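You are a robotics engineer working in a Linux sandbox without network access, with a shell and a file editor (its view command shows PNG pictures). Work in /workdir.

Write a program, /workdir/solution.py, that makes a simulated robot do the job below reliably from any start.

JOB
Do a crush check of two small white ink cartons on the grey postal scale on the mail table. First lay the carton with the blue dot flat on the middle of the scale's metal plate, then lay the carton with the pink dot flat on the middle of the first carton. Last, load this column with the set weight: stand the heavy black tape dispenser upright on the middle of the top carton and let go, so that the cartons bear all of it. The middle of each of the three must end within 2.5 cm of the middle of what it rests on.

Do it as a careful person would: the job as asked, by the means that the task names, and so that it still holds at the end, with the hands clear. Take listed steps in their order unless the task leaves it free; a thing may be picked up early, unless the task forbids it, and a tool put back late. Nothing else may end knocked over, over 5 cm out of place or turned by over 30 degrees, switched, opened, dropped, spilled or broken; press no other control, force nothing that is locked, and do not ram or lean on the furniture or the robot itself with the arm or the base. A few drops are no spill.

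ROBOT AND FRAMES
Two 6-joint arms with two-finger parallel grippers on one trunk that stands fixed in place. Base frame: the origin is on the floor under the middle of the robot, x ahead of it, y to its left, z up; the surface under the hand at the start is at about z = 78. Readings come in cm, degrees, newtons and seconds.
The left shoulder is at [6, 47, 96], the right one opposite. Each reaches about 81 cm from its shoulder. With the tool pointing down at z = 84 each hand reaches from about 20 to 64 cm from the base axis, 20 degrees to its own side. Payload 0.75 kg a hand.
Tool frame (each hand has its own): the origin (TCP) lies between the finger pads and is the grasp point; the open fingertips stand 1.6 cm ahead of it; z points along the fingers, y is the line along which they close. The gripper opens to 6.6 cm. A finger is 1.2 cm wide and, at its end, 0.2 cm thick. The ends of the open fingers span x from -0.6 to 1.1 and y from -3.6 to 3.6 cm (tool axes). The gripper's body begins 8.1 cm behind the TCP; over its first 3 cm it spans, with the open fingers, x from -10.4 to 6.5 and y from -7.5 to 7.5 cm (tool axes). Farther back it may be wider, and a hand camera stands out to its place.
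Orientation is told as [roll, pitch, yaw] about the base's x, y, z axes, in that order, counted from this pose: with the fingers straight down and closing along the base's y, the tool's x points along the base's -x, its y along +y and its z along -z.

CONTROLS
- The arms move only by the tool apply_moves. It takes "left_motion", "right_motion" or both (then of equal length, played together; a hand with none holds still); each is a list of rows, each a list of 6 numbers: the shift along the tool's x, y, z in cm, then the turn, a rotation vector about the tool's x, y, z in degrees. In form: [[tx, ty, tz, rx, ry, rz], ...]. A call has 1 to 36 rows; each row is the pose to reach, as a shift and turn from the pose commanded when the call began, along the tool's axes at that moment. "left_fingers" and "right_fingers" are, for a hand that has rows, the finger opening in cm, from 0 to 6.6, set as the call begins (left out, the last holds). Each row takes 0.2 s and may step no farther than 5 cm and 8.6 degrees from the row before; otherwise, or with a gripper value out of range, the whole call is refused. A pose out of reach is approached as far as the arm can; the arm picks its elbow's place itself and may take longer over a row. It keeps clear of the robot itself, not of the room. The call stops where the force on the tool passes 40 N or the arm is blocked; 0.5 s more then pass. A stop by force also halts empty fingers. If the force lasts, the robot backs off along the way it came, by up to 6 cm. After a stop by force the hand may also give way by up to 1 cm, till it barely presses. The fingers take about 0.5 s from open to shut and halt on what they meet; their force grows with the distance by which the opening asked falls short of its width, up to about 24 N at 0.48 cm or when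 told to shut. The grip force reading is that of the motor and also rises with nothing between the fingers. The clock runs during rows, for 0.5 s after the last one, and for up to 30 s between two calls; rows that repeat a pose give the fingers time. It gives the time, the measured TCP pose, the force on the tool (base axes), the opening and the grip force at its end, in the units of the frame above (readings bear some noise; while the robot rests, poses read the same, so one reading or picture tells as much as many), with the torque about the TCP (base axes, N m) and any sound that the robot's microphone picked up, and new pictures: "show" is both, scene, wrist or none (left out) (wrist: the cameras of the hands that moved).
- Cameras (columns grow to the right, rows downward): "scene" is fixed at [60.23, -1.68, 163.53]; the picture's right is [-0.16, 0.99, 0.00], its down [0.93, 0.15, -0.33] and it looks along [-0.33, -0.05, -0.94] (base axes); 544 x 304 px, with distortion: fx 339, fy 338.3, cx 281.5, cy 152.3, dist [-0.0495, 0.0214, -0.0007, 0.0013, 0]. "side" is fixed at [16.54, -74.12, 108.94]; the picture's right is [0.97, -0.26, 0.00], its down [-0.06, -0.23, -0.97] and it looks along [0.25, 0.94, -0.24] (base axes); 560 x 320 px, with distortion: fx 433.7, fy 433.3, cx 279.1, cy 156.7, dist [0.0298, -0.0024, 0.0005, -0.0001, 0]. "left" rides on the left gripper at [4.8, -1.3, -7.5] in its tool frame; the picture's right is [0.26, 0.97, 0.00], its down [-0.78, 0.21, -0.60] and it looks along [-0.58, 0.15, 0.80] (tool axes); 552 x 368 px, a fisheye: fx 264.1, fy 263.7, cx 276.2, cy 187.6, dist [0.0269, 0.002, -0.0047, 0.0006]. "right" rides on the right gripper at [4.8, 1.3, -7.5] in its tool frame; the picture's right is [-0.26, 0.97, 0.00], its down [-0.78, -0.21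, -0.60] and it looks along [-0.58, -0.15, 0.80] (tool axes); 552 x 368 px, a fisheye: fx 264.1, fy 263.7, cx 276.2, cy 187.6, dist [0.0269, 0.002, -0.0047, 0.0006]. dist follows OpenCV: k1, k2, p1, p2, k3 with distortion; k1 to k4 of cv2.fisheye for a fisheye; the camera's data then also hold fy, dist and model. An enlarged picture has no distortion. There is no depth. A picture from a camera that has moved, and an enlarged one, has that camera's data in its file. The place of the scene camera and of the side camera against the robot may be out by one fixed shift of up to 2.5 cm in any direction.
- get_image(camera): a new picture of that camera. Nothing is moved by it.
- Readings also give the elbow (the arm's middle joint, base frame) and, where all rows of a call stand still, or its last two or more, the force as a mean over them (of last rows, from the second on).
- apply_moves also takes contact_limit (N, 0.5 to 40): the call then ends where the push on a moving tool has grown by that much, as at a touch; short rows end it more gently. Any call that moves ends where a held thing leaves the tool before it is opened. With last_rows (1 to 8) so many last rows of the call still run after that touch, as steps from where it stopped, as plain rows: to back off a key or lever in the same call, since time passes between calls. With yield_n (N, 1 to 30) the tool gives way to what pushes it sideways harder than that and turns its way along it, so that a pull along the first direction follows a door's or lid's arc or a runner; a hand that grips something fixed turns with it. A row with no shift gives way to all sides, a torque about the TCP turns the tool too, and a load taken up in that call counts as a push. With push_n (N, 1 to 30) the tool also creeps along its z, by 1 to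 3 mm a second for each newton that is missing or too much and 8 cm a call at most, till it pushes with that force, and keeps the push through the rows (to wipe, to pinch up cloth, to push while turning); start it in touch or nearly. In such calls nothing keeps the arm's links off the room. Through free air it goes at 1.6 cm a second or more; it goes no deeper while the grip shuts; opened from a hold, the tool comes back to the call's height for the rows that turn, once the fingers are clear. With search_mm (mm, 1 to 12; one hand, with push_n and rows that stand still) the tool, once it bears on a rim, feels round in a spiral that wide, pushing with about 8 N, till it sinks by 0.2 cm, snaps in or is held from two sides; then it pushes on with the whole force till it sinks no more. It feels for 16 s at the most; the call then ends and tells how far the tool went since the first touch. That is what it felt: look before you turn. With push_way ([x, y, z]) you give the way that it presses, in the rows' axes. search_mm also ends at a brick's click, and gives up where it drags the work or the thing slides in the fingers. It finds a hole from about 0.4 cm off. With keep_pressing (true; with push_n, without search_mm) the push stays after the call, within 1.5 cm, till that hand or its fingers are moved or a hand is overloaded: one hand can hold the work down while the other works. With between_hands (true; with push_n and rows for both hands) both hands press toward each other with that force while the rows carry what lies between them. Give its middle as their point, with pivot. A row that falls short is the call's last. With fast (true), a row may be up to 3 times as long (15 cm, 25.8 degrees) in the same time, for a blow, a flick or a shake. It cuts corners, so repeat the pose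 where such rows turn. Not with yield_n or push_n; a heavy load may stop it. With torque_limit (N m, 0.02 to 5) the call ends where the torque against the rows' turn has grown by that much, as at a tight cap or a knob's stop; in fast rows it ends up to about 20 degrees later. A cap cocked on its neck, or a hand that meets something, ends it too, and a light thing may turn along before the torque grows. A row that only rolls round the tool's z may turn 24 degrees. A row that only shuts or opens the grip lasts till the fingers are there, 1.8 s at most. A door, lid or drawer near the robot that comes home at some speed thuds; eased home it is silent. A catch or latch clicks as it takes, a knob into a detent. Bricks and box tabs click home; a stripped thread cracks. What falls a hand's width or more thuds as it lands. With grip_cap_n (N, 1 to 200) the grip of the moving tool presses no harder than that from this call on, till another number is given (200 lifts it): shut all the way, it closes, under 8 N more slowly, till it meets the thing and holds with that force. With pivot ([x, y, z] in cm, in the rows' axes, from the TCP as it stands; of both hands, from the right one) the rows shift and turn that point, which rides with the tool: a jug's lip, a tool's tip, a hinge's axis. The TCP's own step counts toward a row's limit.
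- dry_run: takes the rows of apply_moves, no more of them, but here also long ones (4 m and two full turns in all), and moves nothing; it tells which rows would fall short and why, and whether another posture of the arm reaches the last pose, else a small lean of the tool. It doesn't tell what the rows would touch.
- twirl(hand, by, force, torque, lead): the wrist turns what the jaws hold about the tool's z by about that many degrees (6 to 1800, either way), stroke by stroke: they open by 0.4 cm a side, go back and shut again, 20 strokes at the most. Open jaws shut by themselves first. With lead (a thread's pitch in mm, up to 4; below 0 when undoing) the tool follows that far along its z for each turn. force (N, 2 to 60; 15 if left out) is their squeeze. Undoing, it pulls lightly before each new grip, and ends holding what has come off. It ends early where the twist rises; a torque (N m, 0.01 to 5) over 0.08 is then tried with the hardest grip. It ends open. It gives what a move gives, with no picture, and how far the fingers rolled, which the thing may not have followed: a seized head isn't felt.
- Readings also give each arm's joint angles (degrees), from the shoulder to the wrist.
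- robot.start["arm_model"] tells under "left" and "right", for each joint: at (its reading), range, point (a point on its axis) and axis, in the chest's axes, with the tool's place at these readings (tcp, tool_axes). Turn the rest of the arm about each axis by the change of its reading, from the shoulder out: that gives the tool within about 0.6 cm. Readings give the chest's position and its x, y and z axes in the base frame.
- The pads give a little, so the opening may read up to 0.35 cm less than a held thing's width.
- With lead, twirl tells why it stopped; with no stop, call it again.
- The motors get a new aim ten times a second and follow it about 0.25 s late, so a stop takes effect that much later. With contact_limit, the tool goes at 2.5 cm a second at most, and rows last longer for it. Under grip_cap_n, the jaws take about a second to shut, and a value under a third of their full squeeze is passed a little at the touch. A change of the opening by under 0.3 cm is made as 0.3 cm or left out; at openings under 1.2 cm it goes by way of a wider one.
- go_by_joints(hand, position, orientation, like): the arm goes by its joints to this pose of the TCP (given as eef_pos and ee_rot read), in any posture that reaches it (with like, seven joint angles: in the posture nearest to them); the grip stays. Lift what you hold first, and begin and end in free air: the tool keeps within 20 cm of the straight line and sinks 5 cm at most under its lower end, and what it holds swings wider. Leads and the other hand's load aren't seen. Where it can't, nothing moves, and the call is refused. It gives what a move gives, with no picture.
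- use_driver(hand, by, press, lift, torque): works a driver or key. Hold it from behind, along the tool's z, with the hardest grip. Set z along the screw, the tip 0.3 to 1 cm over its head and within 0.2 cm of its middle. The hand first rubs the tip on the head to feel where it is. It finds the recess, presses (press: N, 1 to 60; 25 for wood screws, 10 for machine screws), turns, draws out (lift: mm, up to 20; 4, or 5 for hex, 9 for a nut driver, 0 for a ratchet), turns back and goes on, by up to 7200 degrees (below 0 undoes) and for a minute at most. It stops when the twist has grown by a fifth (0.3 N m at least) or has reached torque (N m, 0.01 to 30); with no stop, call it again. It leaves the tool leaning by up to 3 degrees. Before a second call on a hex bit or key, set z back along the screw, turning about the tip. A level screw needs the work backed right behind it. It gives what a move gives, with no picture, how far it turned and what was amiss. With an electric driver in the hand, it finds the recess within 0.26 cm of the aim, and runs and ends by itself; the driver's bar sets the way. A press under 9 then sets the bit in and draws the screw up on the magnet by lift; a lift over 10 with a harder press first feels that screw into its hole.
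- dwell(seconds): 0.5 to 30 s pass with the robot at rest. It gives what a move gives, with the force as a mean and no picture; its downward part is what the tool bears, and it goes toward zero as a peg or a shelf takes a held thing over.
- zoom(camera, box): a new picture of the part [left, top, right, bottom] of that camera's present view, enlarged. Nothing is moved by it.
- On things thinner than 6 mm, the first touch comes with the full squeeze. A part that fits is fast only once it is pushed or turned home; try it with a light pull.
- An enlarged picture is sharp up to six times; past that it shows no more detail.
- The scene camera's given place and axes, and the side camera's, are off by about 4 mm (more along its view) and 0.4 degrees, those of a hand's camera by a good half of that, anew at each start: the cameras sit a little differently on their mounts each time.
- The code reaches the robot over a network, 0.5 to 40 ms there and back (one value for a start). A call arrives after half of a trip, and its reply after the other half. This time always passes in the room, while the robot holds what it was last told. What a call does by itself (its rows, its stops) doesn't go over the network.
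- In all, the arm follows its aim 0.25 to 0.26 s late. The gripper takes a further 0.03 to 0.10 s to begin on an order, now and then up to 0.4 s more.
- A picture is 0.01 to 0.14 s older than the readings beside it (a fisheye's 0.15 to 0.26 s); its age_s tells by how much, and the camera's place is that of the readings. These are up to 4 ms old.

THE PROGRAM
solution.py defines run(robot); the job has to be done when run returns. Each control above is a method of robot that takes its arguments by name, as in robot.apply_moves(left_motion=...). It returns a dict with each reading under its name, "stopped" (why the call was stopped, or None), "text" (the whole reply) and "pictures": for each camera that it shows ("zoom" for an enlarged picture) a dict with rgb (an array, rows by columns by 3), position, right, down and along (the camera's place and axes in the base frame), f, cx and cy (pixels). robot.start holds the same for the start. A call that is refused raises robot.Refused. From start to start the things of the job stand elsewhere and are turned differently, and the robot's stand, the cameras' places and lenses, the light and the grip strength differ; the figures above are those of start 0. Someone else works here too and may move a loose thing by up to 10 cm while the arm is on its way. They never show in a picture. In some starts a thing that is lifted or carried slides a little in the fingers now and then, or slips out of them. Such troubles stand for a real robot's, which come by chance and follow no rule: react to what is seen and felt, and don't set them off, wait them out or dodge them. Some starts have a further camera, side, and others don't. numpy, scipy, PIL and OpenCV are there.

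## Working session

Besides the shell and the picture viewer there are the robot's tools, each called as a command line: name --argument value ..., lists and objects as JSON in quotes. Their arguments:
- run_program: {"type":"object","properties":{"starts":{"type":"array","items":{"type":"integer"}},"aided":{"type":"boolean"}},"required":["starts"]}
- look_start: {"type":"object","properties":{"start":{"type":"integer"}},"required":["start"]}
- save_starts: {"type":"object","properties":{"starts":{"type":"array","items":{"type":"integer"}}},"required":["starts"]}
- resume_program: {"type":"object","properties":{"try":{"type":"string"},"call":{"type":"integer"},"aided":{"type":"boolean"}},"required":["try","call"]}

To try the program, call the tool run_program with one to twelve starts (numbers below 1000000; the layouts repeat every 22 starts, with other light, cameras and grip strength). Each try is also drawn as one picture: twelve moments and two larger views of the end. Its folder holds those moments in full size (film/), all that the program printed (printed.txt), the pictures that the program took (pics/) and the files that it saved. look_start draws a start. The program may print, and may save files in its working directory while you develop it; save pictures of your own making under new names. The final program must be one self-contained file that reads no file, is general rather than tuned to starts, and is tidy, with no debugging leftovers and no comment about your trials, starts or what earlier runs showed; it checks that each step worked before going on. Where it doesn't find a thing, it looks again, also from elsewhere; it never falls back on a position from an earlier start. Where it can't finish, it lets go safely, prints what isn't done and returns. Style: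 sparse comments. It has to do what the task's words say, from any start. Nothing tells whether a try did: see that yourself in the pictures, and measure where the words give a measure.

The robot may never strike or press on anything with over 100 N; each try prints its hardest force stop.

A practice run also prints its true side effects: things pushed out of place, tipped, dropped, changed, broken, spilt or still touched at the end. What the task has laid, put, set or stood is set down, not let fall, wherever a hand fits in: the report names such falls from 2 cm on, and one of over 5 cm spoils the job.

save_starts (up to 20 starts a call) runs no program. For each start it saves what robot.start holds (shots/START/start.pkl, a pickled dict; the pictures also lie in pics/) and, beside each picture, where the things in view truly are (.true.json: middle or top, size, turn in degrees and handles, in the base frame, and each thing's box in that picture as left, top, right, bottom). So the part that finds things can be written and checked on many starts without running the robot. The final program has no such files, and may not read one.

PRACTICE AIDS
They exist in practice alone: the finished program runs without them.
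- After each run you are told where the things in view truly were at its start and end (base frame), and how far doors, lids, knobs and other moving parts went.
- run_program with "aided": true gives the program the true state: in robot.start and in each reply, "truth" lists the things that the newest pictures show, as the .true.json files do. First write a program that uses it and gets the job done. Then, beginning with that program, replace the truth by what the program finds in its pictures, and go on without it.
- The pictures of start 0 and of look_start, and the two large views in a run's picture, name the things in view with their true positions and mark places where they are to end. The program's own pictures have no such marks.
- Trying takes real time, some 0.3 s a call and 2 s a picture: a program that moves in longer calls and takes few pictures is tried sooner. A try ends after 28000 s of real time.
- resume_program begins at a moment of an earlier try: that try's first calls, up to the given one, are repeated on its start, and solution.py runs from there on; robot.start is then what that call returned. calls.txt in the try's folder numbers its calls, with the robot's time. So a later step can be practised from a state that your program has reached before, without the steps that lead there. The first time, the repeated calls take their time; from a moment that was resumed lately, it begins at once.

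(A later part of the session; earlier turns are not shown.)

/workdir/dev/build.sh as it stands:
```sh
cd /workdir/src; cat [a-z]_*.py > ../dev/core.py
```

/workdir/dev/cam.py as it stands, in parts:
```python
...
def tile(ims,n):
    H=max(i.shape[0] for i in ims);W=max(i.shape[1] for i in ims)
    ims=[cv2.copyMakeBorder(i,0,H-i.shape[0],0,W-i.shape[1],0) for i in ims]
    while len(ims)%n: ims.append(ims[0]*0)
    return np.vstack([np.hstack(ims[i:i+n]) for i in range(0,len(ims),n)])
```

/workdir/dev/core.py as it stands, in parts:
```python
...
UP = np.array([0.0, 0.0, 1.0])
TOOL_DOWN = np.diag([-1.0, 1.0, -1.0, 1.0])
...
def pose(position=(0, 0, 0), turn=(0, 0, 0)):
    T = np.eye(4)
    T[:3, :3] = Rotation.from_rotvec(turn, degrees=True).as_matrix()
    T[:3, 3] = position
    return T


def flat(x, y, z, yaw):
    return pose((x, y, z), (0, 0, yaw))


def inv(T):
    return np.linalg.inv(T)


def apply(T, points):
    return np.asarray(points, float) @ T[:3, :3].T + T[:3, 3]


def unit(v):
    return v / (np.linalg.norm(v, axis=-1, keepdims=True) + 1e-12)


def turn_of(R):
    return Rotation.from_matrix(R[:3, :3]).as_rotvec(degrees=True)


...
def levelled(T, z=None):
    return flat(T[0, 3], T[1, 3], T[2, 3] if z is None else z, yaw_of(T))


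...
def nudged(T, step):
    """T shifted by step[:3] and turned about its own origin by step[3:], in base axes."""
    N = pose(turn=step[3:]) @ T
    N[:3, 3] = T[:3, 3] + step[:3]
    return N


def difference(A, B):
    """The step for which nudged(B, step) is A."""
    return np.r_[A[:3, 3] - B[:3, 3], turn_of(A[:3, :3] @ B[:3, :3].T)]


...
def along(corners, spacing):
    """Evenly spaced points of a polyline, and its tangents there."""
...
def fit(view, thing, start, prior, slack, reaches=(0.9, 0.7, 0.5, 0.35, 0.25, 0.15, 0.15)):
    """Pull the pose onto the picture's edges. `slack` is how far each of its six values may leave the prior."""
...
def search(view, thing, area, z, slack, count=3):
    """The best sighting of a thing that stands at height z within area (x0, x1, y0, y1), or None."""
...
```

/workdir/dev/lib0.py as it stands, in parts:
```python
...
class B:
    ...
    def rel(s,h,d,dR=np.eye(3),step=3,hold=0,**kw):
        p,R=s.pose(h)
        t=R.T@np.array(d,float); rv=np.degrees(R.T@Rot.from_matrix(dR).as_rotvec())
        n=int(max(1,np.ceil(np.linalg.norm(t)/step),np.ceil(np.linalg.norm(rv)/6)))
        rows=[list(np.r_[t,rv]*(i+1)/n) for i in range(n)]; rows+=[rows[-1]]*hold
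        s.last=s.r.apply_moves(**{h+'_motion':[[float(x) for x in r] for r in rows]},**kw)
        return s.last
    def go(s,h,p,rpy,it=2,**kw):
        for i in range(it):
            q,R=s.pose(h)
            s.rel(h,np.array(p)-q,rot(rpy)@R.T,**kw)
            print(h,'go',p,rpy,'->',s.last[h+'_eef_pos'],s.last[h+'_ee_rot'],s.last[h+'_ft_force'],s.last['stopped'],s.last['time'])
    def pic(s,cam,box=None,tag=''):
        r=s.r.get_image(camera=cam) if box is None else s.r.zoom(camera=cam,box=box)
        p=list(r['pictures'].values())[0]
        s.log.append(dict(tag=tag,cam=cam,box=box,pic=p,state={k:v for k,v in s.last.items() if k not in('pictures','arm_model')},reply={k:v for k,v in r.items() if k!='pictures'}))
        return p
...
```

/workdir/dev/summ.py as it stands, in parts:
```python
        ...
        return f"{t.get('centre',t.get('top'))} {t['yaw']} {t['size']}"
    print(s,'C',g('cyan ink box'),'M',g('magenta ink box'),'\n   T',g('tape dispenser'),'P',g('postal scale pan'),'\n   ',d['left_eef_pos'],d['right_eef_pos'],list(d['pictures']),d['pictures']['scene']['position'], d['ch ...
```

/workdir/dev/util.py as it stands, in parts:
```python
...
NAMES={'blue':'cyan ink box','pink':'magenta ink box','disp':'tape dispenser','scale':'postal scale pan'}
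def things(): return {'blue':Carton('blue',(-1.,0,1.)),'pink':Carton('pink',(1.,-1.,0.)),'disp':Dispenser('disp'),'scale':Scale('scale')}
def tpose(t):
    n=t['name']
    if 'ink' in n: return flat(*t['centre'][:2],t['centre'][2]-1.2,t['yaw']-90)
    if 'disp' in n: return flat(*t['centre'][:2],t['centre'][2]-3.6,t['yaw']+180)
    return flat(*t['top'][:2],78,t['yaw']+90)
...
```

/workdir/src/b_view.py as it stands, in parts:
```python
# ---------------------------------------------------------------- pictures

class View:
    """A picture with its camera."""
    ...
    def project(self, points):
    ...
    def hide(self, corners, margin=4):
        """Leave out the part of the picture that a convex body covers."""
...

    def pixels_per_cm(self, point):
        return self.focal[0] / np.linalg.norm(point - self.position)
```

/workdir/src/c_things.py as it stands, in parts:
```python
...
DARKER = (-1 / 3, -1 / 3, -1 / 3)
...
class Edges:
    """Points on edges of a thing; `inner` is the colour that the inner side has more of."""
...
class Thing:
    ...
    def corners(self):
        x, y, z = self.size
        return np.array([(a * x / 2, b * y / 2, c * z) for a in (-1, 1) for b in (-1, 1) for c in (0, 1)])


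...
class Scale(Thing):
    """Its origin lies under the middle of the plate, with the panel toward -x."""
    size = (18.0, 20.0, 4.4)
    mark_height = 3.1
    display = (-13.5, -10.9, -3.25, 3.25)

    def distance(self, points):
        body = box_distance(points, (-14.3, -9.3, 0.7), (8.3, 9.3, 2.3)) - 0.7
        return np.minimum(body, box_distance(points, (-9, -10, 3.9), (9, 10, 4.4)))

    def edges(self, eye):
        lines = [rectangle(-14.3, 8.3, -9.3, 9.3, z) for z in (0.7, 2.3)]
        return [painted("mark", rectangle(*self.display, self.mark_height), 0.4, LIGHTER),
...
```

View /workdir/dev/m1.png

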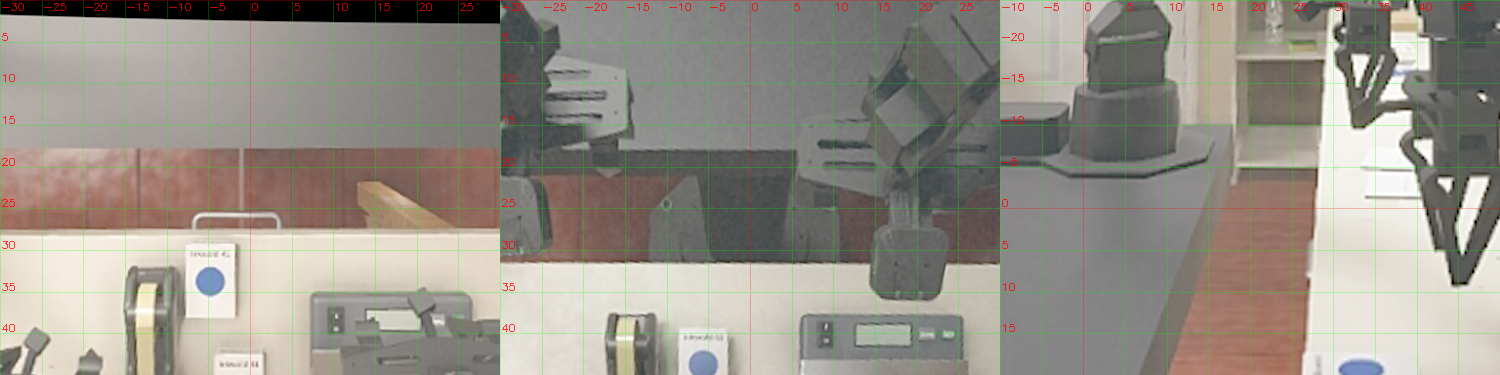

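```bash
cd /workdir/src; cat > e_arm.py <<'E'
# ---------------------------------------------------------------- arms

FULL_OPEN = 6.6
TIP = np.array([0.35, 0.0, 1.55])
WRIST = 20.0


def finger_section(u, opening):
    """Extent of a finger u cm above its tip: x from, x to, inner y, outer y, z."""
    return (-0.15 - 0.33 * u, 0.85 + 0.33 * u, opening / 2 + 0.085 * u,
            opening / 2 + min(0.22 + 0.43 * u, 2.7), TIP[2] - u)


def finger_corners(side, opening, levels):
    sections = [finger_section(u, opening) for u in levels]
    return [(x, side * y, z) for x0, x1, y0, y1, z in sections for x in (x0, x1) for y in (y0, y1)]


class Fingertips:
    """The outline of the open fingertips in the hand's own camera."""

    def edges(self, eye):
        lines = [("rim", (-1.12, 3.555, -1.445), (-0.13, 3.3, 1.555), (-1, -1, 0), 0.2),
                 ("mark", (-0.13, 3.3, 1.555), (0.82, 3.3, 1.555), (0, 0, 1), 0.12),
                 ("rim", (0.85, 3.5, 1.555), (1.45, 4.79, -1.445), (1, 1, 0), 0.2)]
        edges = []
        for mirror in np.array([(1, 1, 1), (1, -1, 1)], float):
            for name, a, b, outward, spacing in lines:
                points, tangents = along([a * mirror, b * mirror], spacing)
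                edges.append(Edges(name, points, tangents, np.tile(outward * mirror, (len(points), 1)), DARKER))
        return edges


class Link:
    """The robot, with its newest readings."""

    def __init__(self, robot):
        self.robot, self.now = robot, dict(robot.start)

    def call(self, name, **arguments):
        reply = getattr(self.robot, name)(**arguments)
        self.now.update(reply)
        return reply


class Arm:
    """One arm. Its joints stick, so every command leads each joint by the lag last seen on it."""
    joints = [0, 1, 3, 4, 5, 6]

    def __init__(self, link, side):
        self.link, self.side = link, side
        model = link.now["arm_model"][side]
        chest = np.array(link.now["chest position"])
        self.zero = np.array(model["at"])[self.joints]
        self.pivots = np.array(model["point"])[self.joints] + chest
        self.axes = unit(np.array(model["axis"])[self.joints])
        self.tcp = np.array(model["tcp"]) + chest
        self.shoulder = self.pivots[1]
        self.aim = self.tool
        self.lag = np.array([[-0.2, -1.6, -0.5, -0.2, -0.4, -0.3], [0.2, 0.6, 0.6, 0.2, 0.3, 0.2]])
        self.mount, self.mount_quality = np.eye(4), 0.0

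    def read(self, name):
        return self.link.now[f"{self.side}_{name}"]

    @property
    def tool(self):
        turn = Rotation.from_euler("xyz", self.read("ee_rot"), degrees=True).as_rotvec(degrees=True)
        return pose(self.read("eef_pos"), turn) @ TOOL_DOWN

    @property
    def angles(self):
        return np.array(self.read("joint angles"))[self.joints]

    def jacobian(self, angles):
        T, pivots, axes = np.eye(4), [], []
        for pivot, axis, angle in zip(self.pivots, self.axes, angles - self.zero):
            pivots.append(apply(T, pivot))
            axes.append(T[:3, :3] @ axis)
            T = T @ pose(pivot, axis * angle) @ pose(-pivot)
        return np.vstack([np.radians(np.cross(axes, apply(T, self.tcp) - pivots)).T, np.transpose(axes)])

    @staticmethod
    def in_joints(J, step):
        return np.linalg.solve(J.T @ J + 1e-5 * np.eye(6), J.T @ step)

    def slack(self):
        return self.in_joints(self.jacobian(self.angles), difference(self.aim, self.tool))

    def send(self, poses, **options):
        """Command a run of poses. False if the arm stopped or fell short."""
        for k in range(0, len(poses), 36):
            part = poses[k:k + 36]
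            rows = [np.r_[D[:3, 3], turn_of(D)].tolist() for D in inv(self.aim) @ np.array(part)]
            reply = self.link.call("apply_moves", **{f"{self.side}_motion": rows}, **options)
            self.aim = part[-1]
            if reply["stopped"] or "as far as the arm can" in reply["text"]:
                self.aim = self.tool
                return False
        return True

    def follow(self, path, learn=True, **options):
        """Take the tool through the path's poses, one a row."""
        angles, here, slack = self.angles, self.tool, self.slack()
        J, poses, run = self.jacobian(angles), [], np.zeros(6)
        for k, T in enumerate(path):
            step = self.in_joints(J, difference(T, here))
            rising, moving = step > 0, abs(step) > 0.04
            lead = np.where(rising, np.maximum(self.lag[1], slack), np.minimum(self.lag[0], slack))
            slack = np.where(moving, lead, slack)
            if k == 0:
                poses.append(nudged(here, J @ slack))
            run = np.where(moving, np.where(run * step > 0, run, 0) + step, run)
            angles, here = angles + step, T
            J = self.jacobian(angles)
            poses.append(nudged(T, J @ slack))
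        before = self.angles
        if not self.send(self.in_short_rows(poses), **options):
            return False
        if learn:
            sure = (abs(run) > 0.15) & (abs(self.angles - before) > 0.15)
            for j in np.flatnonzero(sure):
                way = int(run[j] > 0)
                change = 0.7 * (self.slack()[j] - self.lag[way, j])
                self.lag[way, j] += change
                self.lag[1 - way, j] += 0.4 * change
        return True

    def in_short_rows(self, poses):
        rows, last = [], self.aim
        for T in poses:
            step = difference(T, last)
            n = int(max(np.linalg.norm(step[:3]) / 4.5, np.linalg.norm(step[3:]) / 8)) + 1
            rows += [nudged(last, step * (i + 1) / n) for i in range(n)]
            last = T
        return rows

    def line(self, target, pace=2.5, **options):
        """A straight move at about `pace` cm a row, eased at both ends."""
        here = self.tool
        step = difference(target, here)
        n = int(max(np.linalg.norm(step[:3]) / pace, np.linalg.norm(step[3:]) / (2 * pace))) + 1
        t = np.arange(1, n + 1) / n
        if n > 3:
            t = np.arange(1, n + 3) / (n + 2)
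            t = 0.5 * t + 0.25 * (1 - np.cos(np.pi * t))
        return self.follow([nudged(here, step * s) for s in t], **options)

    def miss(self, target):
        """How far the fingertips are from where the target has them, in the target's axes."""
        return apply(inv(target) @ self.tool, TIP) - TIP

    def settle(self, target, within=(0.3, 0.3, 0.3), pace=2.5, tries=4):
        for _ in range(tries):
            if not self.line(target, pace):
                return False
            if (abs(self.miss(target)) < within).all() and np.linalg.norm(difference(target, self.tool)[3:]) < 1.5:
                break
        return True

    def fingers(self, opening, **options):
        self.send([self.aim] * 4, **{f"{self.side}_fingers": opening}, **options)

    def look(self, points=None):
        """A view from the hand, enlarged round the points if any are given."""
        box = None
        if points is not None:
            box = self.whole_view().box_round(np.vstack([points, apply(self.tool, [(0, -4, 0), (0, 4, 0)])]))
        reply = self.link.call("zoom", camera=self.side, box=box) if box else self.link.call("get_image", camera=self.side)
        return self.view_of(reply["pictures"]["zoom" if box else self.side])

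    def whole_view(self):
        start = self.link.robot.start
        view = View(start["pictures"][self.side])
        view.move(self.tool @ inv(Link(self.link.robot).tool_of(self.side)))
        return view

    def view_of(self, picture):
        view, tool, opening = View(picture), self.tool, self.read("opening")
        if opening > FULL_OPEN - 0.1 and self.mount_quality < 0.95:
            tips = fit(view, Fingertips(), tool @ self.mount, tool, (0.3, 0.3, 0.3, 0.02, 0.02, 0.02), (0.5, 0.4, 0.3, 0.2, 0.1, 0.05))
            if tips.quality > max(0.7, self.mount_quality):
                self.mount, self.mount_quality = inv(tool) @ tips.pose, tips.quality
        view.move(tool @ inv(tool @ self.mount))
        for side in (-1, 1):
            view.hide(apply(tool, finger_corners(side, opening, (0, 5.7)) + [(2.5 * x, side * (opening / 2 + 0.5), -7) for x in (-1, 1)]))
        return view


E
python3 - <<'E'
s=open('e_arm.py').read()
s=s.replace('''    def whole_view(self):
        start = self.link.robot.start
        view = View(start["pictures"][self.side])
        view.move(self.tool @ inv(Link(self.link.robot).tool_of(self.side)))
        return view

''','')
s=s.replace('''            box = self.whole_view().box_round(np.vstack([points, apply(self.tool, [(0, -4, 0), (0, 4, 0)])]))''','''            tips = [(0, -4.5, 0), (0, 4.5, 0), (-1, 0, 0)]
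            box = self.lens.box_round(np.vstack([apply(inv(self.tool), points), tips]))''')
s=s.replace('''        self.mount, self.mount_quality = np.eye(4), 0.0
''','''        self.mount, self.mount_quality = np.eye(4), 0.0
        self.lens = View(link.now["pictures"][side])
        self.lens.move(inv(self.tool))
''')
open('e_arm.py','w').write(s)
s=open('b_view.py').read()
s=s.replace('''    def pixels_per_cm(''','''    def move(self, T):
        self.axes, self.position = T[:3, :3] @ self.axes, apply(T, self.position)

    def box_round(self, points, margin=12):
        pixels = self.project(points)
        size = self.open.shape[::-1]
        box = np.clip([pixels.min(0) - margin, pixels.max(0) + margin], 0, size).astype(int)
        return box.ravel().tolist() if (box[1] - box[0]).min() > 20 else None

    def pixels_per_cm(''')
open('b_view.py','w').write(s)
s=open('c_things.py').read()
s=s.replace("display = (-13.5, -10.9, -3.25, 3.25)","display = (-13.45, -10.95, -3.2, 3.2)")
open('c_things.py','w').write(s)
E
sh ../dev/build.sh; cd ..; cat > dev/exp.py <<'E'
from util import *
def grasp(x,z,pitch,flip=0,roll=0):
    return flat(x,0,z,flip)@pose(turn=(roll,0,0))@pose(turn=(0,-pitch,0))@TOOL_DOWN@pose(-TIP)
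def up(T,h): return pose((0,0,h))@T
def tru(link,k):
    for t in link.now.get('truth',[]):
        if t['name']==NAMES[k]: return {a:t[a] for a in t if a in('centre','yaw','tilt','foot_top_z')}
def measure(arm,th,T,wide=False):
    v=arm.look(apply(T,th.corners()))
    if wide: r=search(v,th,(T[0,3]-6,T[0,3]+6,T[1,3]-6,T[1,3]+6),T[2,3],(5,5,1.5,3,3,20))
    else: r=fit(v,th,T,T,(2,2,1,2,2,4))
    P=r.pose
    if isinstance(th,Carton) and P[:3,0]@T[:3,0]<0: P=P@flat(0,0,0,180)
    print('  see',th.name,difference(P,T),'q %.2f %.2f'%(r.mark,r.rim),'mount',arm.mount[:3,3],'%.2f'%arm.mount_quality)
    return P
def pick(link,arm,th,T,G,top):
    arm.settle(up(T@G,top+5)); T=measure(arm,th,T,True)
    for h in (top+1,top+1,top/2):
        arm.settle(up(T@G,h),(0.2,0.06,0.2),1.0); print('  miss',arm.miss(up(T@G,h)),link.now['time']); T=measure(arm,th,T)
    arm.settle(T@G,(0.25,0.1,0.25),0.6); print('  miss',arm.miss(T@G),arm.lag.round(1).tolist()); T=measure(arm,th,T); print(tru(link,th.name))
    arm.fingers(0); print('  closed',arm.read('opening'),arm.read('grip_force'),arm.read('ft_force'))
    H=inv(arm.tool)@T
    arm.settle(up(arm.tool,4),pace=1); print('  lifted',arm.read('opening'),arm.read('ft_force'),arm.lag.round(1).tolist()); P=measure(arm,th,arm.tool@H); print(tru(link,th.name))
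    return T,inv(arm.tool)@P
def put(link,arm,th,T,H):
    tgt=T@inv(H); arm.settle(up(tgt,1.5),pace=1)
    for i in range(7):
        arm.follow([up(arm.tool,-0.5)],learn=i<2); print('  down %.2f'%(arm.tool[2,3]-tgt[2,3]),arm.read('ft_force'),arm.slack())
    arm.fingers(6.6); print('  open %.2f'%(arm.tool[2,3]-tgt[2,3])); arm.line(up(arm.tool,7),1); measure(arm,th,T); print(tru(link,th.name))
E
cat > solution.py <<'E'
import sys
sys.path.insert(0,'/workdir/dev')
from exp import *
def run(robot):
    link=Link(robot); th=things(); L,R=Arm(link,'left'),Arm(link,'right')
    G={k:tpose([t for t in robot.start['truth'] if t['name']==n][0]) for k,n in NAMES.items()}
    L.line(pose((25,45,105))@TOOL_DOWN)
    R.line(up(G['blue']@grasp(0,.9,20),15))
    T,H=pick(link,R,th['blue'],G['blue'],grasp(0,.9,20),1.5)
    put(link,R,th['blue'],T,H)
    R.line(up(R.tool,8)); R.line(up(G['disp']@grasp(0,1.5,20),15))
    T,H=pick(link,R,th['disp'],G['disp'],grasp(0.4,1.5,20),2.8)
    put(link,R,th['disp'],T,H)
E
```

```text
(no output)
```

run_program --starts '[16]' --aided true

```text
start 16: the program ran to its end; ended at 72 s after 65 calls; force stops 1, the hardest at 40 N; side effects: none; picture: runs/006_start16/film.png
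truly, at the start (base frame, cm): cyan ink box middle [34.9, -13.5, 79.2], turned 90.0 degrees; postal scale pan top [51.0, 12.0, 82.4], turned -90.0 degrees; magenta ink box middle [56.9, -19.3, 79.2], turned 90.0 degrees; tape dispenser middle [41.1, -33.2, 81.6], turned -180.0 degrees; postal scale unit switch middle [38.8, 5.0, 81.5], turned to -7.0 degrees (shut -7.0, open 7.0); postal scale tare button middle [38.8, 17.2, 81.3], slid to -0.0 (shut 0.0, open 0.2); postal scale power button middle [38.8, 19.8, 81.3], slid to -0.0 (shut 0.0, open 0.2); scale pan middle [51.0, 12.0, 82.1], slid to 0.05 (shut -0.1, open 0.7); postal scale middle [48.0, 12.0, 79.5], turned -90.0 degrees; blunt pencil middle [52.0, -35.2, 78.4], turned -93.0 degrees; disc duplicator check button middle [64.7, -22.3, 95.5], slid to -0.0 (shut 0.0, open 0.2); disc duplicator copy button middle [64.7, -19.0, 95.5], slid to -0.0 (shut 0.0, open 0.2); blunt pencil middle [55.0, -35.2, 78.4], turned -84.0 degrees; disc duplicator power switch middle [69.0, -22.0, 98.5], turned to -7.0 degrees (shut -7.0, open 7.0); coaster heat press power switch middle [55.5, -54.0, 80.1], turned to -7.0 degrees (shut -7.0, open 7.0); mail table far left drawer middle [48.3, -7.3, 65.6], slid to 0.0 (shut 0.0, open 35.2)
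truly, at the end (base frame, cm): cyan ink box middle [35.2, -13.1, 79.2], turned 90.0 degrees; postal scale pan top [51.0, 12.0, 82.4], turned -90.0 degrees; magenta ink box middle [56.9, -19.3, 79.2], turned 90.0 degrees; tape dispenser middle [41.2, -33.1, 81.6], turned 179.0 degrees; blunt pencil middle [52.0, -35.2, 78.4], turned -93.0 degrees; blunt pencil middle [55.0, -35.2, 78.4], turned -84.0 degrees; disc duplicator check button middle [64.7, -22.3, 95.5], slid to -0.0 (shut 0.0, open 0.2); coaster heat press power switch middle [55.5, -54.0, 80.1], turned to -7.0 degrees (shut -7.0, open 7.0); disc duplicator copy button middle [64.7, -19.0, 95.5], slid to -0.0 (shut 0.0, open 0.2); coaster with transfer middle [40.0, -61.0, 78.2], turned -85.0 degrees; disc duplicator power switch middle [69.0, -22.0, 98.5], turned to -7.0 degrees (shut -7.0, open 7.0); duplicator master tray middle [70.7, -16.0, 87.3], slid to 0.0 (shut 0.0, open 14.5); duplicator copy tray middle [70.7, -16.0, 80.5], slid to 0.0 (shut 0.0, open 14.5); mail table far left drawer middle [48.3, -7.3, 65.6], slid to 0.0 (shut 0.0, open 35.2); shavings tray middle [76.3, -36.0, 79.6], slid to 0.0 (shut 0.0, open 6.8); pencil sharpener middle [78.0, -36.0, 83.5], turned -90.0 degrees
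truly, parts that move: postal scale unit switch turns from -7 (shut) to 7 (open) degrees: -7 at the start, -7 to -7 on the way, -7 at the end; postal scale tare button slides from 0 (shut) to 2 (open) mm: -0 at the start, -0 to -0 on the way, -0 at the end; postal scale power button slides from 0 (shut) to 2 (open) mm: -0 at the start, -0 to -0 on the way, -0 at the end; scale pan slides from -1 (shut) to 7 (open) mm: 0.5 at the start, 0.5 to 0.5 on the way, 0.5 at the end; disc duplicator check button slides from 0 (shut) to 2 (open) mm: -0 at the start, -0 to -0 on the way, -0 at the end; disc duplicator copy button slides from 0 (shut) to 2 (open) mm: -0 at the start, -0 to -0 on the way, -0 at the end; disc duplicator power switch turns from -7 (shut) to 7 (open) degrees: -7 at the start, -7 to -7 on the way, -7 at the end; coaster heat press power switch turns from -7 (shut) to 7 (open) degrees: -7 at the start, -7 to -7 on the way, -7 at the end
0.22  0.02  0.39 -0.88  0.42] q 1.00 0.86 mount [0.13 0.11 0.08] 0.97
{'centre': [35.1, -13.1, 83.2], 'yaw': 89.0, 'tilt': 0, 'foot_top_z': [82.0, 84.4]}
  down 0.89 [1.9, 2.2, 5.9] [-0.02  0.48  0.28  0.65 -0.21 -0.58]
  down 0.39 [0.9, 2.1, 5.1] [-0.08  0.5   0.31  0.63 -0.28 -0.56]
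  down 0.06 [0.1, 1.4, 10.7] [-0.06  0.67  0.43  0.76 -0.29 -0.65]
  down 0.01 [-1.3, 0.0, 15.7] [-0.11  1.19  0.57  0.67 -0.68 -0.25]
  down 0.01 [-4.7, -1.8, 22.6] [-0.04  1.8   0.65  0.56 -0.9   0.15]
  down -0.05 [-5.6, -2.9, 28.1] [-0.1   2.27  0.77  0.92 -1.02  0.07]
  down -0.07 [-7.1, -6.2, 32.6] [-0.09  2.85  0.81  0.79 -1.14  0.04]
  open -0.46
  see blue [-0.02  0.63  0.19 -1.38  0.58  0.5 ] q 1.00 0.96 mount [0.13 0.11 0.08] 0.97
{'centre': [35.2, -13.1, 79.2], 'yaw': 90.0, 'tilt': 0, 'foot_top_z': [78.0, 80.4]}
  see disp [-0.2   0.29 -0.78  2.35  0.87 -1.73] q 1.00 1.00 mount [0.13 0.11 0.08] 0.97
  miss [ 0.07 -0.04  0.09] 46.0
  see disp [-0.02 -0.26  0.7  -0.37  0.26 -0.56] q 0.87 0.67 mount [0.13 0.11 0.08] 0.97
  miss [-0.09 -0.02 -0.06] 47.9
  see disp [ 0.06 -0.02  0.05  0.   -0.63  0.42] q 0.84 0.62 mount [0.13 0.11 0.08] 0.97
  miss [-0.03 -0.03 -0.04] 51.1
  see disp [ 0.07 -0.08  0.07 -0.05  0.38 -0.23] q 0.81 0.84 mount [0.13 0.11 0.08] 0.97
  miss [-0.06  0.08  0.02] [[-0.0, -1.3, -0.4, -0.2, -0.1, -0.2], [0.3, 0.7, 0.5, -0.0, 0.1, 0.4]]
  see disp [-0.07 -0.05 -0.09  0.04  0.44 -0.57] q 0.42 0.80 mount [0.13 0.11 0.08] 0.97
{'centre': [41.1, -33.2, 81.6], 'yaw': -180.0, 'tilt': 0, 'foot_top_z': [78.0, 85.2]}
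  closed 5.77 29.7 [-10.1, -5.8, 5.5]
  lifted 5.77 [1.0, -1.3, -18.6] [[-0.0, -2.2, -0.6, -0.5, -0.1, 0.1], [0.3, 0.3, 0.5, -0.4, 0.1, 0.3]]
  see disp [ 0.05  0.1   0.08 -0.34 -0.37 -0.09] q 0.58 0.83 mount [0.13 0.11 0.08] 0.97
{'centre': [41.0, -33.0, 85.6], 'yaw': 179.0, 'tilt': 0, 'foot_top_z': [82.0, 89.3]}
  down 0.95 [0.9, 1.0, 2.0] [-0.17  0.07  0.3  -0.6  -0.47  0.32]
  down 0.50 [2.5, 0.3, 2.3] [-0.19  0.23  0.27 -0.57 -0.56  0.19]
  down 0.16 [1.1, 1.0, 5.5] [-0.09  0.54  0.16 -0.75 -0.47  0.38]
  down 0.05 [-7.7, 0.2, 21.0] [-0.21  1.13  0.33 -0.61 -1.12  0.23]
  down 0.01 [-16.3, -3.8, 32.5] [-0.19  1.91  0.31 -0.85 -1.55  0.57]
  down -0.02 [0.0, -0.3, 1.8] [0. 0. 0. 0. 0. 0.]
  down -0.06 [-1.0, 2.0, 17.6] [-0.01  1.04  0.06 -0.52 -0.79  0.27]
  open -0.18
  see disp [ 0.01  0.47  0.07  0.3  -0.26  0.15] q 0.98 0.99 mount [0.13 0.11 0.08] 0.97
{'centre': [41.2, -33.1, 81.6], 'yaw': 179.0, 'tilt': 0, 'foot_top_z': [78.0, 85.2]}
```

```bash
cd /workdir; head -14 runs/006_start16/printed.txt; cd runs/006_start16/pics; python3 - <<'E'
import sys; sys.path.insert(0,'/workdir/dev')
from util import *
fs=sorted(glob.glob('*zoom.png')); print(fs)
cv2.imwrite('/workdir/dev/m1.png',tile([cv2.resize(cv2.imread(fs[i]),None,fx=.7,fy=.7,interpolation=cv2.INTER_AREA) for i in (1,4,5,6,8,10,11,12)],4))
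E
```

```text
  see blue [-0.57 -0.01 -0.33  0.59  1.93 -1.73] q 0.96 0.90 mount [0.13 0.11 0.08] 0.97
  miss [ 0.02 -0.03  0.16] 11.5
  see blue [ 0.19 -0.05  0.17  1.3   0.01 -0.28] q 0.98 0.86 mount [0.13 0.11 0.08] 0.97
  miss [-0.03  0.14  0.02] 15.2
  see blue [ 0.03 -0.    0.21  0.08 -0.07  0.03] q 1.00 0.89 mount [0.13 0.11 0.08] 0.97
  miss [-0.14  0.17 -0.01] 19.1
  see blue [ 0.07  0.13 -0.11  0.72  0.05 -0.24] q 1.00 0.86 mount [0.13 0.11 0.08] 0.97
  miss [-0.12  0.01  0.04] [[-0.2, -1.9, -0.4, 0.6, -0.7, -0.4], [0.3, 0.4, 0.6, 0.7, -0.1, -0.3]]
  see blue [ 0.06 -0.21 -0.06 -0.22 -0.34 -0.12] q 1.00 0.97 mount [0.13 0.11 0.08] 0.97
{'centre': [34.9, -13.5, 79.2], 'yaw': 90.0, 'tilt': 0, 'foot_top_z': [78.0, 80.4]}
  closed 5.77 29.6 [0.3, 1.9, 11.4]
  lifted 5.77 [0.1, -0.1, -11.0] [[-0.2, -2.1, -0.0, 0.7, -0.8, -0.6], [0.3, 0.3, 0.8, 0.7, -0.2, -0.4]]
  see blue [ 0.21  0.22  0.02  0.39 -0.88  0.42] q 1.00 0.86 mount [0.13 0.11 0.08] 0.97
{'centre': [35.1, -13.1, 83.2], 'yaw': 89.0, 'tilt': 0, 'foot_top_z': [82.0, 84.4]}
['005_zoom.png', '007_zoom.png', '013_zoom.png', '019_zoom.png', '021_zoom.png', '025_zoom.png', '038_zoom.png', '043_zoom.png', '046_zoom.png', '050_zoom.png', '054_zoom.png', '058_zoom.png', '062_zoom.png', '077_zoom.png']
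```

View /workdir/dev/m1.png

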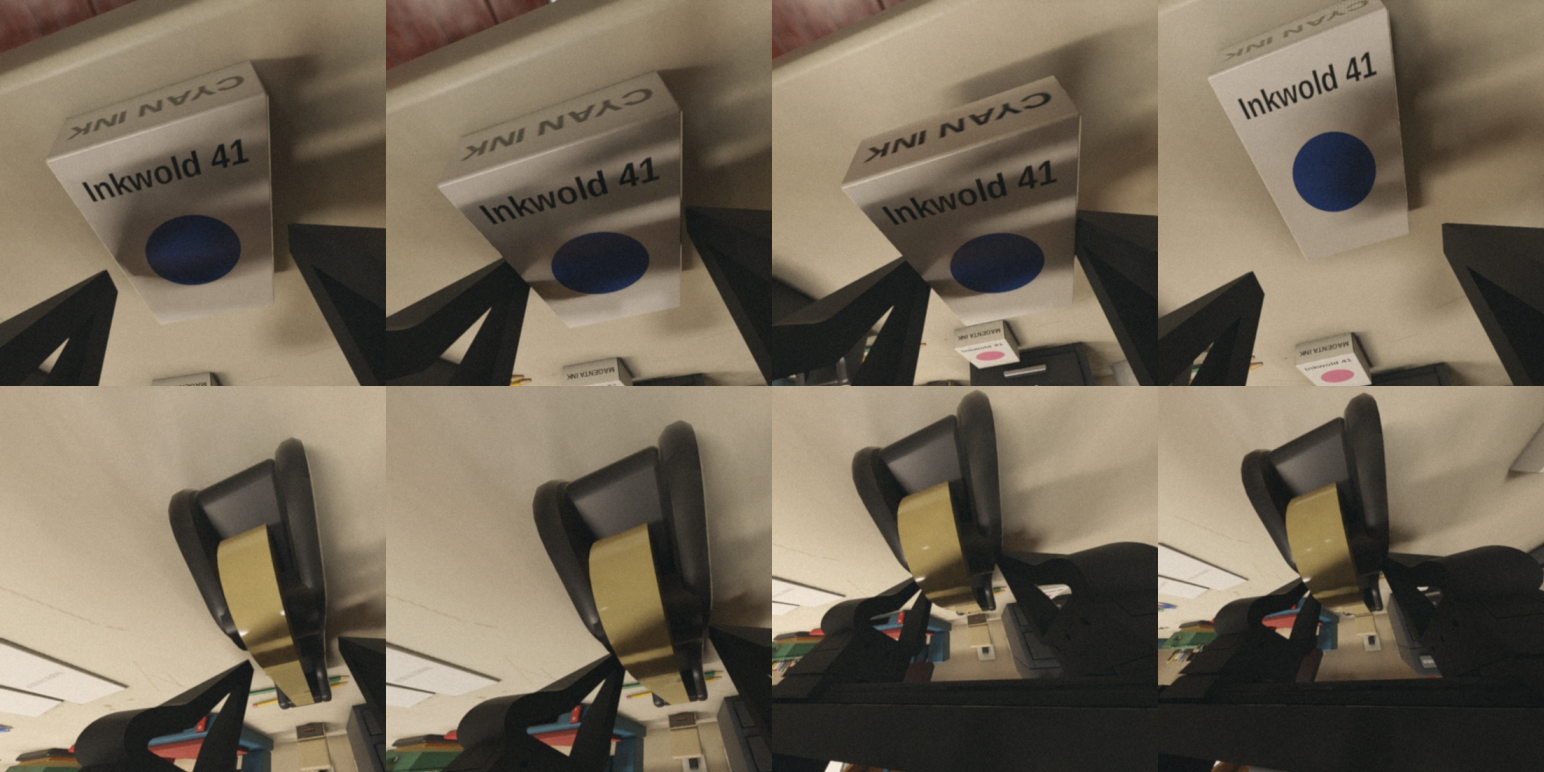

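```bash
cd /workdir/src; python3 - <<'E'
s=open('e_arm.py').read()
s=s.replace('''    def slack(self):''','''    def anchor(self):
        """Make the commanded pose known exactly. Only in free air."""
        position = np.add(self.read("eef_pos"), UP).round(2).tolist()
        orientation = list(self.read("ee_rot"))
        try:
            self.link.call("go_by_joints", hand=self.side, position=position, orientation=orientation,
                           like=list(self.read("joint angles")))
            self.aim = tool_pose(position, orientation)
        except self.link.robot.Refused:
            pass

    def slack(self):''')
s=s.replace('''        turn = Rotation.from_euler("xyz", self.read("ee_rot"), degrees=True).as_rotvec(degrees=True)
        return pose(self.read("eef_pos"), turn) @ TOOL_DOWN
''','''        return tool_pose(self.read("eef_pos"), self.read("ee_rot"))
''')
s=s.replace('''def finger_section(''','''def tool_pose(position, orientation):
    return pose(position, Rotation.from_euler("xyz", orientation, degrees=True).as_rotvec(degrees=True)) @ TOOL_DOWN


def finger_section(''')
open('e_arm.py','w').write(s)
E
sh ../dev/build.sh; cd ..; cat > solution.py <<'E'
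import sys
sys.path.insert(0,'/workdir/dev')
from exp import *
def drag(link,arm,th,T,head,d,depth):
    G=grasp(0,2.4,35,head)
    arm.settle(up(T@G,6)); T=measure(arm,th,T,True); arm.fingers(0)
    tgt=T@G; arm.settle(up(tgt,1.2)); f0=None
    for i in range(1,8):
        t=up(tgt,1.2-.35*i); z=arm.tool[2,3]; arm.follow([t],learn=i<3); f=arm.read('ft_force')[2]; print('  down %.2f %.2f'%(1.2-.35*i,arm.tool[2,3]-tgt[2,3]),f)
        if i>2 and arm.tool[2,3]-t[2,3]>.2: break
    base=up(tgt,arm.tool[2,3]-tgt[2,3]-depth)
    for k in range(1,4):
        arm.follow([pose(np.r_[d,0]*(k-1+j/3)/3)@base for j in (1,2,3)],learn=False); print('  drag',arm.tool[:3,3]-tgt[:3,3],arm.read('ft_force'))
    arm.line(up(arm.tool,6)); arm.fingers(6.6); T=measure(arm,th,pose(np.r_[d,0])@T,True); print(tru(link,th.name)); return levelled(T,78)
def run(robot):
    link=Link(robot); th=things(); L,R=Arm(link,'left'),Arm(link,'right')
    G={k:tpose([t for t in robot.start['truth'] if t['name']==n][0]) for k,n in NAMES.items()}
    L.anchor(); print(link.now['time'],L.slack()); R.anchor(); print(R.slack())
    R.line(pose((25,-45,105))@TOOL_DOWN); print(R.slack())
    L.line(up(G['pink']@grasp(0,2.4,35,-40),13))
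    T=drag(link,L,th['pink'],G['pink'],-40,np.array([-2,-4.]),.3)
    T=drag(link,L,th['pink'],T,-40,np.array([-7,0.]),.6)
    print(L.lag)
E
```

```text
(no output)
```

run_program --starts '[21]' --aided true

```text
start 21: the program ran to its end; ended at 43 s after 36 calls; force stops 0; side effects: none; picture: runs/007_start21/film.png
truly, at the start (base frame, cm): cyan ink box middle [32.3, -2.7, 79.2], turned 90.0 degrees; postal scale pan top [51.0, 17.0, 82.4], turned -90.0 degrees; magenta ink box middle [55.2, 2.7, 79.2], turned 90.0 degrees; tape dispenser middle [43.9, -10.3, 81.6], turned -180.0 degrees; postal scale tare button middle [38.8, 22.2, 81.3], slid to -0.0 (shut 0.0, open 0.2); postal scale unit switch middle [38.8, 10.0, 81.5], turned to -7.0 degrees (shut -7.0, open 7.0); postal scale power button middle [38.8, 24.8, 81.3], slid to -0.0 (shut 0.0, open 0.2); scale pan middle [51.0, 17.0, 82.1], slid to 0.05 (shut -0.1, open 0.7); postal scale middle [48.0, 17.0, 79.5], turned -90.0 degrees; disc duplicator copy button middle [64.7, -14.0, 95.5], slid to -0.0 (shut 0.0, open 0.2); disc duplicator check button middle [64.7, -17.3, 95.5], slid to -0.0 (shut 0.0, open 0.2); blunt pencil middle [52.0, -30.2, 78.4], turned -93.0 degrees; disc duplicator power switch middle [69.0, -17.0, 98.5], turned to -7.0 degrees (shut -7.0, open 7.0); blunt pencil middle [55.0, -30.2, 78.4], turned -84.0 degrees
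truly, at the end (base frame, cm): cyan ink box middle [32.3, -2.7, 79.2], turned 90.0 degrees; postal scale pan top [51.0, 17.0, 82.4], turned -90.0 degrees; magenta ink box middle [47.3, -1.5, 79.2], turned 90.0 degrees; tape dispenser middle [43.9, -10.3, 81.6], turned -180.0 degrees; postal scale unit switch middle [38.8, 10.0, 81.5], turned to -7.0 degrees (shut -7.0, open 7.0); scale pan middle [51.0, 17.0, 82.1], slid to 0.05 (shut -0.1, open 0.7); postal scale middle [48.0, 17.0, 79.5], turned -90.0 degrees; mail table far left drawer middle [48.3, -2.3, 65.6], slid to 0.0 (shut 0.0, open 35.2); disc duplicator copy button middle [64.7, -14.0, 95.5], slid to -0.0 (shut 0.0, open 0.2); disc duplicator check button middle [64.7, -17.3, 95.5], slid to -0.0 (shut 0.0, open 0.2); postal scale tare button middle [38.8, 22.2, 81.3], slid to -0.0 (shut 0.0, open 0.2); duplicator master tray middle [70.7, -11.0, 87.3], slid to 0.0 (shut 0.0, open 14.5); duplicator copy tray middle [70.7, -11.0, 80.5], slid to 0.0 (shut 0.0, open 14.5); postal scale power button middle [38.8, 24.8, 81.3], slid to -0.0 (shut 0.0, open 0.2); disc duplicator power switch middle [69.0, -17.0, 98.5], turned to -7.0 degrees (shut -7.0, open 7.0); disc duplicator middle [75.5, -11.0, 88.0], turned -90.0 degrees
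truly, parts that move: postal scale tare button slides from 0 (shut) to 2 (open) mm: -0 at the start, -0 to -0 on the way, -0 at the end; postal scale unit switch turns from -7 (shut) to 7 (open) degrees: -7 at the start, -7 to -7 on the way, -7 at the end; postal scale power button slides from 0 (shut) to 2 (open) mm: -0 at the start, -0 to -0 on the way, -0 at the end; scale pan slides from -1 (shut) to 7 (open) mm: 0.5 at the start, 0.5 to 0.5 on the way, 0.5 at the end; disc duplicator copy button slides from 0 (shut) to 2 (open) mm: -0 at the start, -0 to -0 on the way, -0 at the end; disc duplicator check button slides from 0 (shut) to 2 (open) mm: -0 at the start, -0 to -0 on the way, -0 at the end; disc duplicator power switch turns from -7 (shut) to 7 (open) degrees: -7 at the start, -7 to -7 on the way, -7 at the end; duplicator master tray slides from 0 (shut) to 145 (open) mm: 0 at the start, 0 to 0 on the way, 0 at the end
0.8 [-0.03 -0.02 -0.96  0.08  0.26 -0.01]
[-0.01 -0.24 -0.82  0.05  0.17  0.  ]
[-0.39 -0.94  0.16  0.13  0.19 -0.38]
  see pink [ 0.54 -0.03  0.06  3.05 -3.96 -5.66] q 0.75 1.00 mount [-0.01 -0.04 -0.02] 0.95
  down 0.85 0.65 3.6
  down 0.50 0.36 5.1
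  down 0.15 0.32 7.7
  down -0.20 0.30 7.2
  drag [-0.   -0.86  0.34] [-14.7, 18.0, 8.5]
  drag [-1.11 -2.75  0.33] [-15.3, 19.3, 9.6]
  drag [-1.77 -4.08  0.34] [-13.8, 21.3, 8.1]
  see pink [-0.35 -0.3  -0.06  0.13  0.72 -1.4 ] q 0.73 0.97 mount [-0.01 -0.04 -0.02] 0.95
{'centre': [53.1, -1.6, 79.2], 'yaw': 89.0, 'tilt': 0, 'foot_top_z': [78.0, 80.4]}
  see pink [ 0.04  0.09 -0.07  2.21 -3.68  0.74] q 0.77 1.00 mount [-0.01 -0.04 -0.02] 0.95
  down 0.85 0.89 3.6
  down 0.50 0.49 5.0
  down 0.15 0.50 7.4
  drag [-1.93 -0.33  0.52] [19.0, -20.5, -6.5]
  drag [-4.52 -0.1   0.51] [16.1, -19.0, -4.4]
  drag [-6.84 -0.    0.53] [14.2, -17.2, -3.3]
  see pink [ 1.33 -0.13  0.07  0.49 -0.74  0.72] q 0.73 1.00 mount [-0.01 -0.04 -0.02] 0.95
{'centre': [47.3, -1.5, 79.2], 'yaw': 90.0, 'tilt': 0, 'foot_top_z': [78.0, 80.4]}
[[-0.03 -3.09 -0.71 -0.2  -0.13  0.09]
 [ 0.25 -0.18 -0.42 -0.04 -0.06  0.19]]
```

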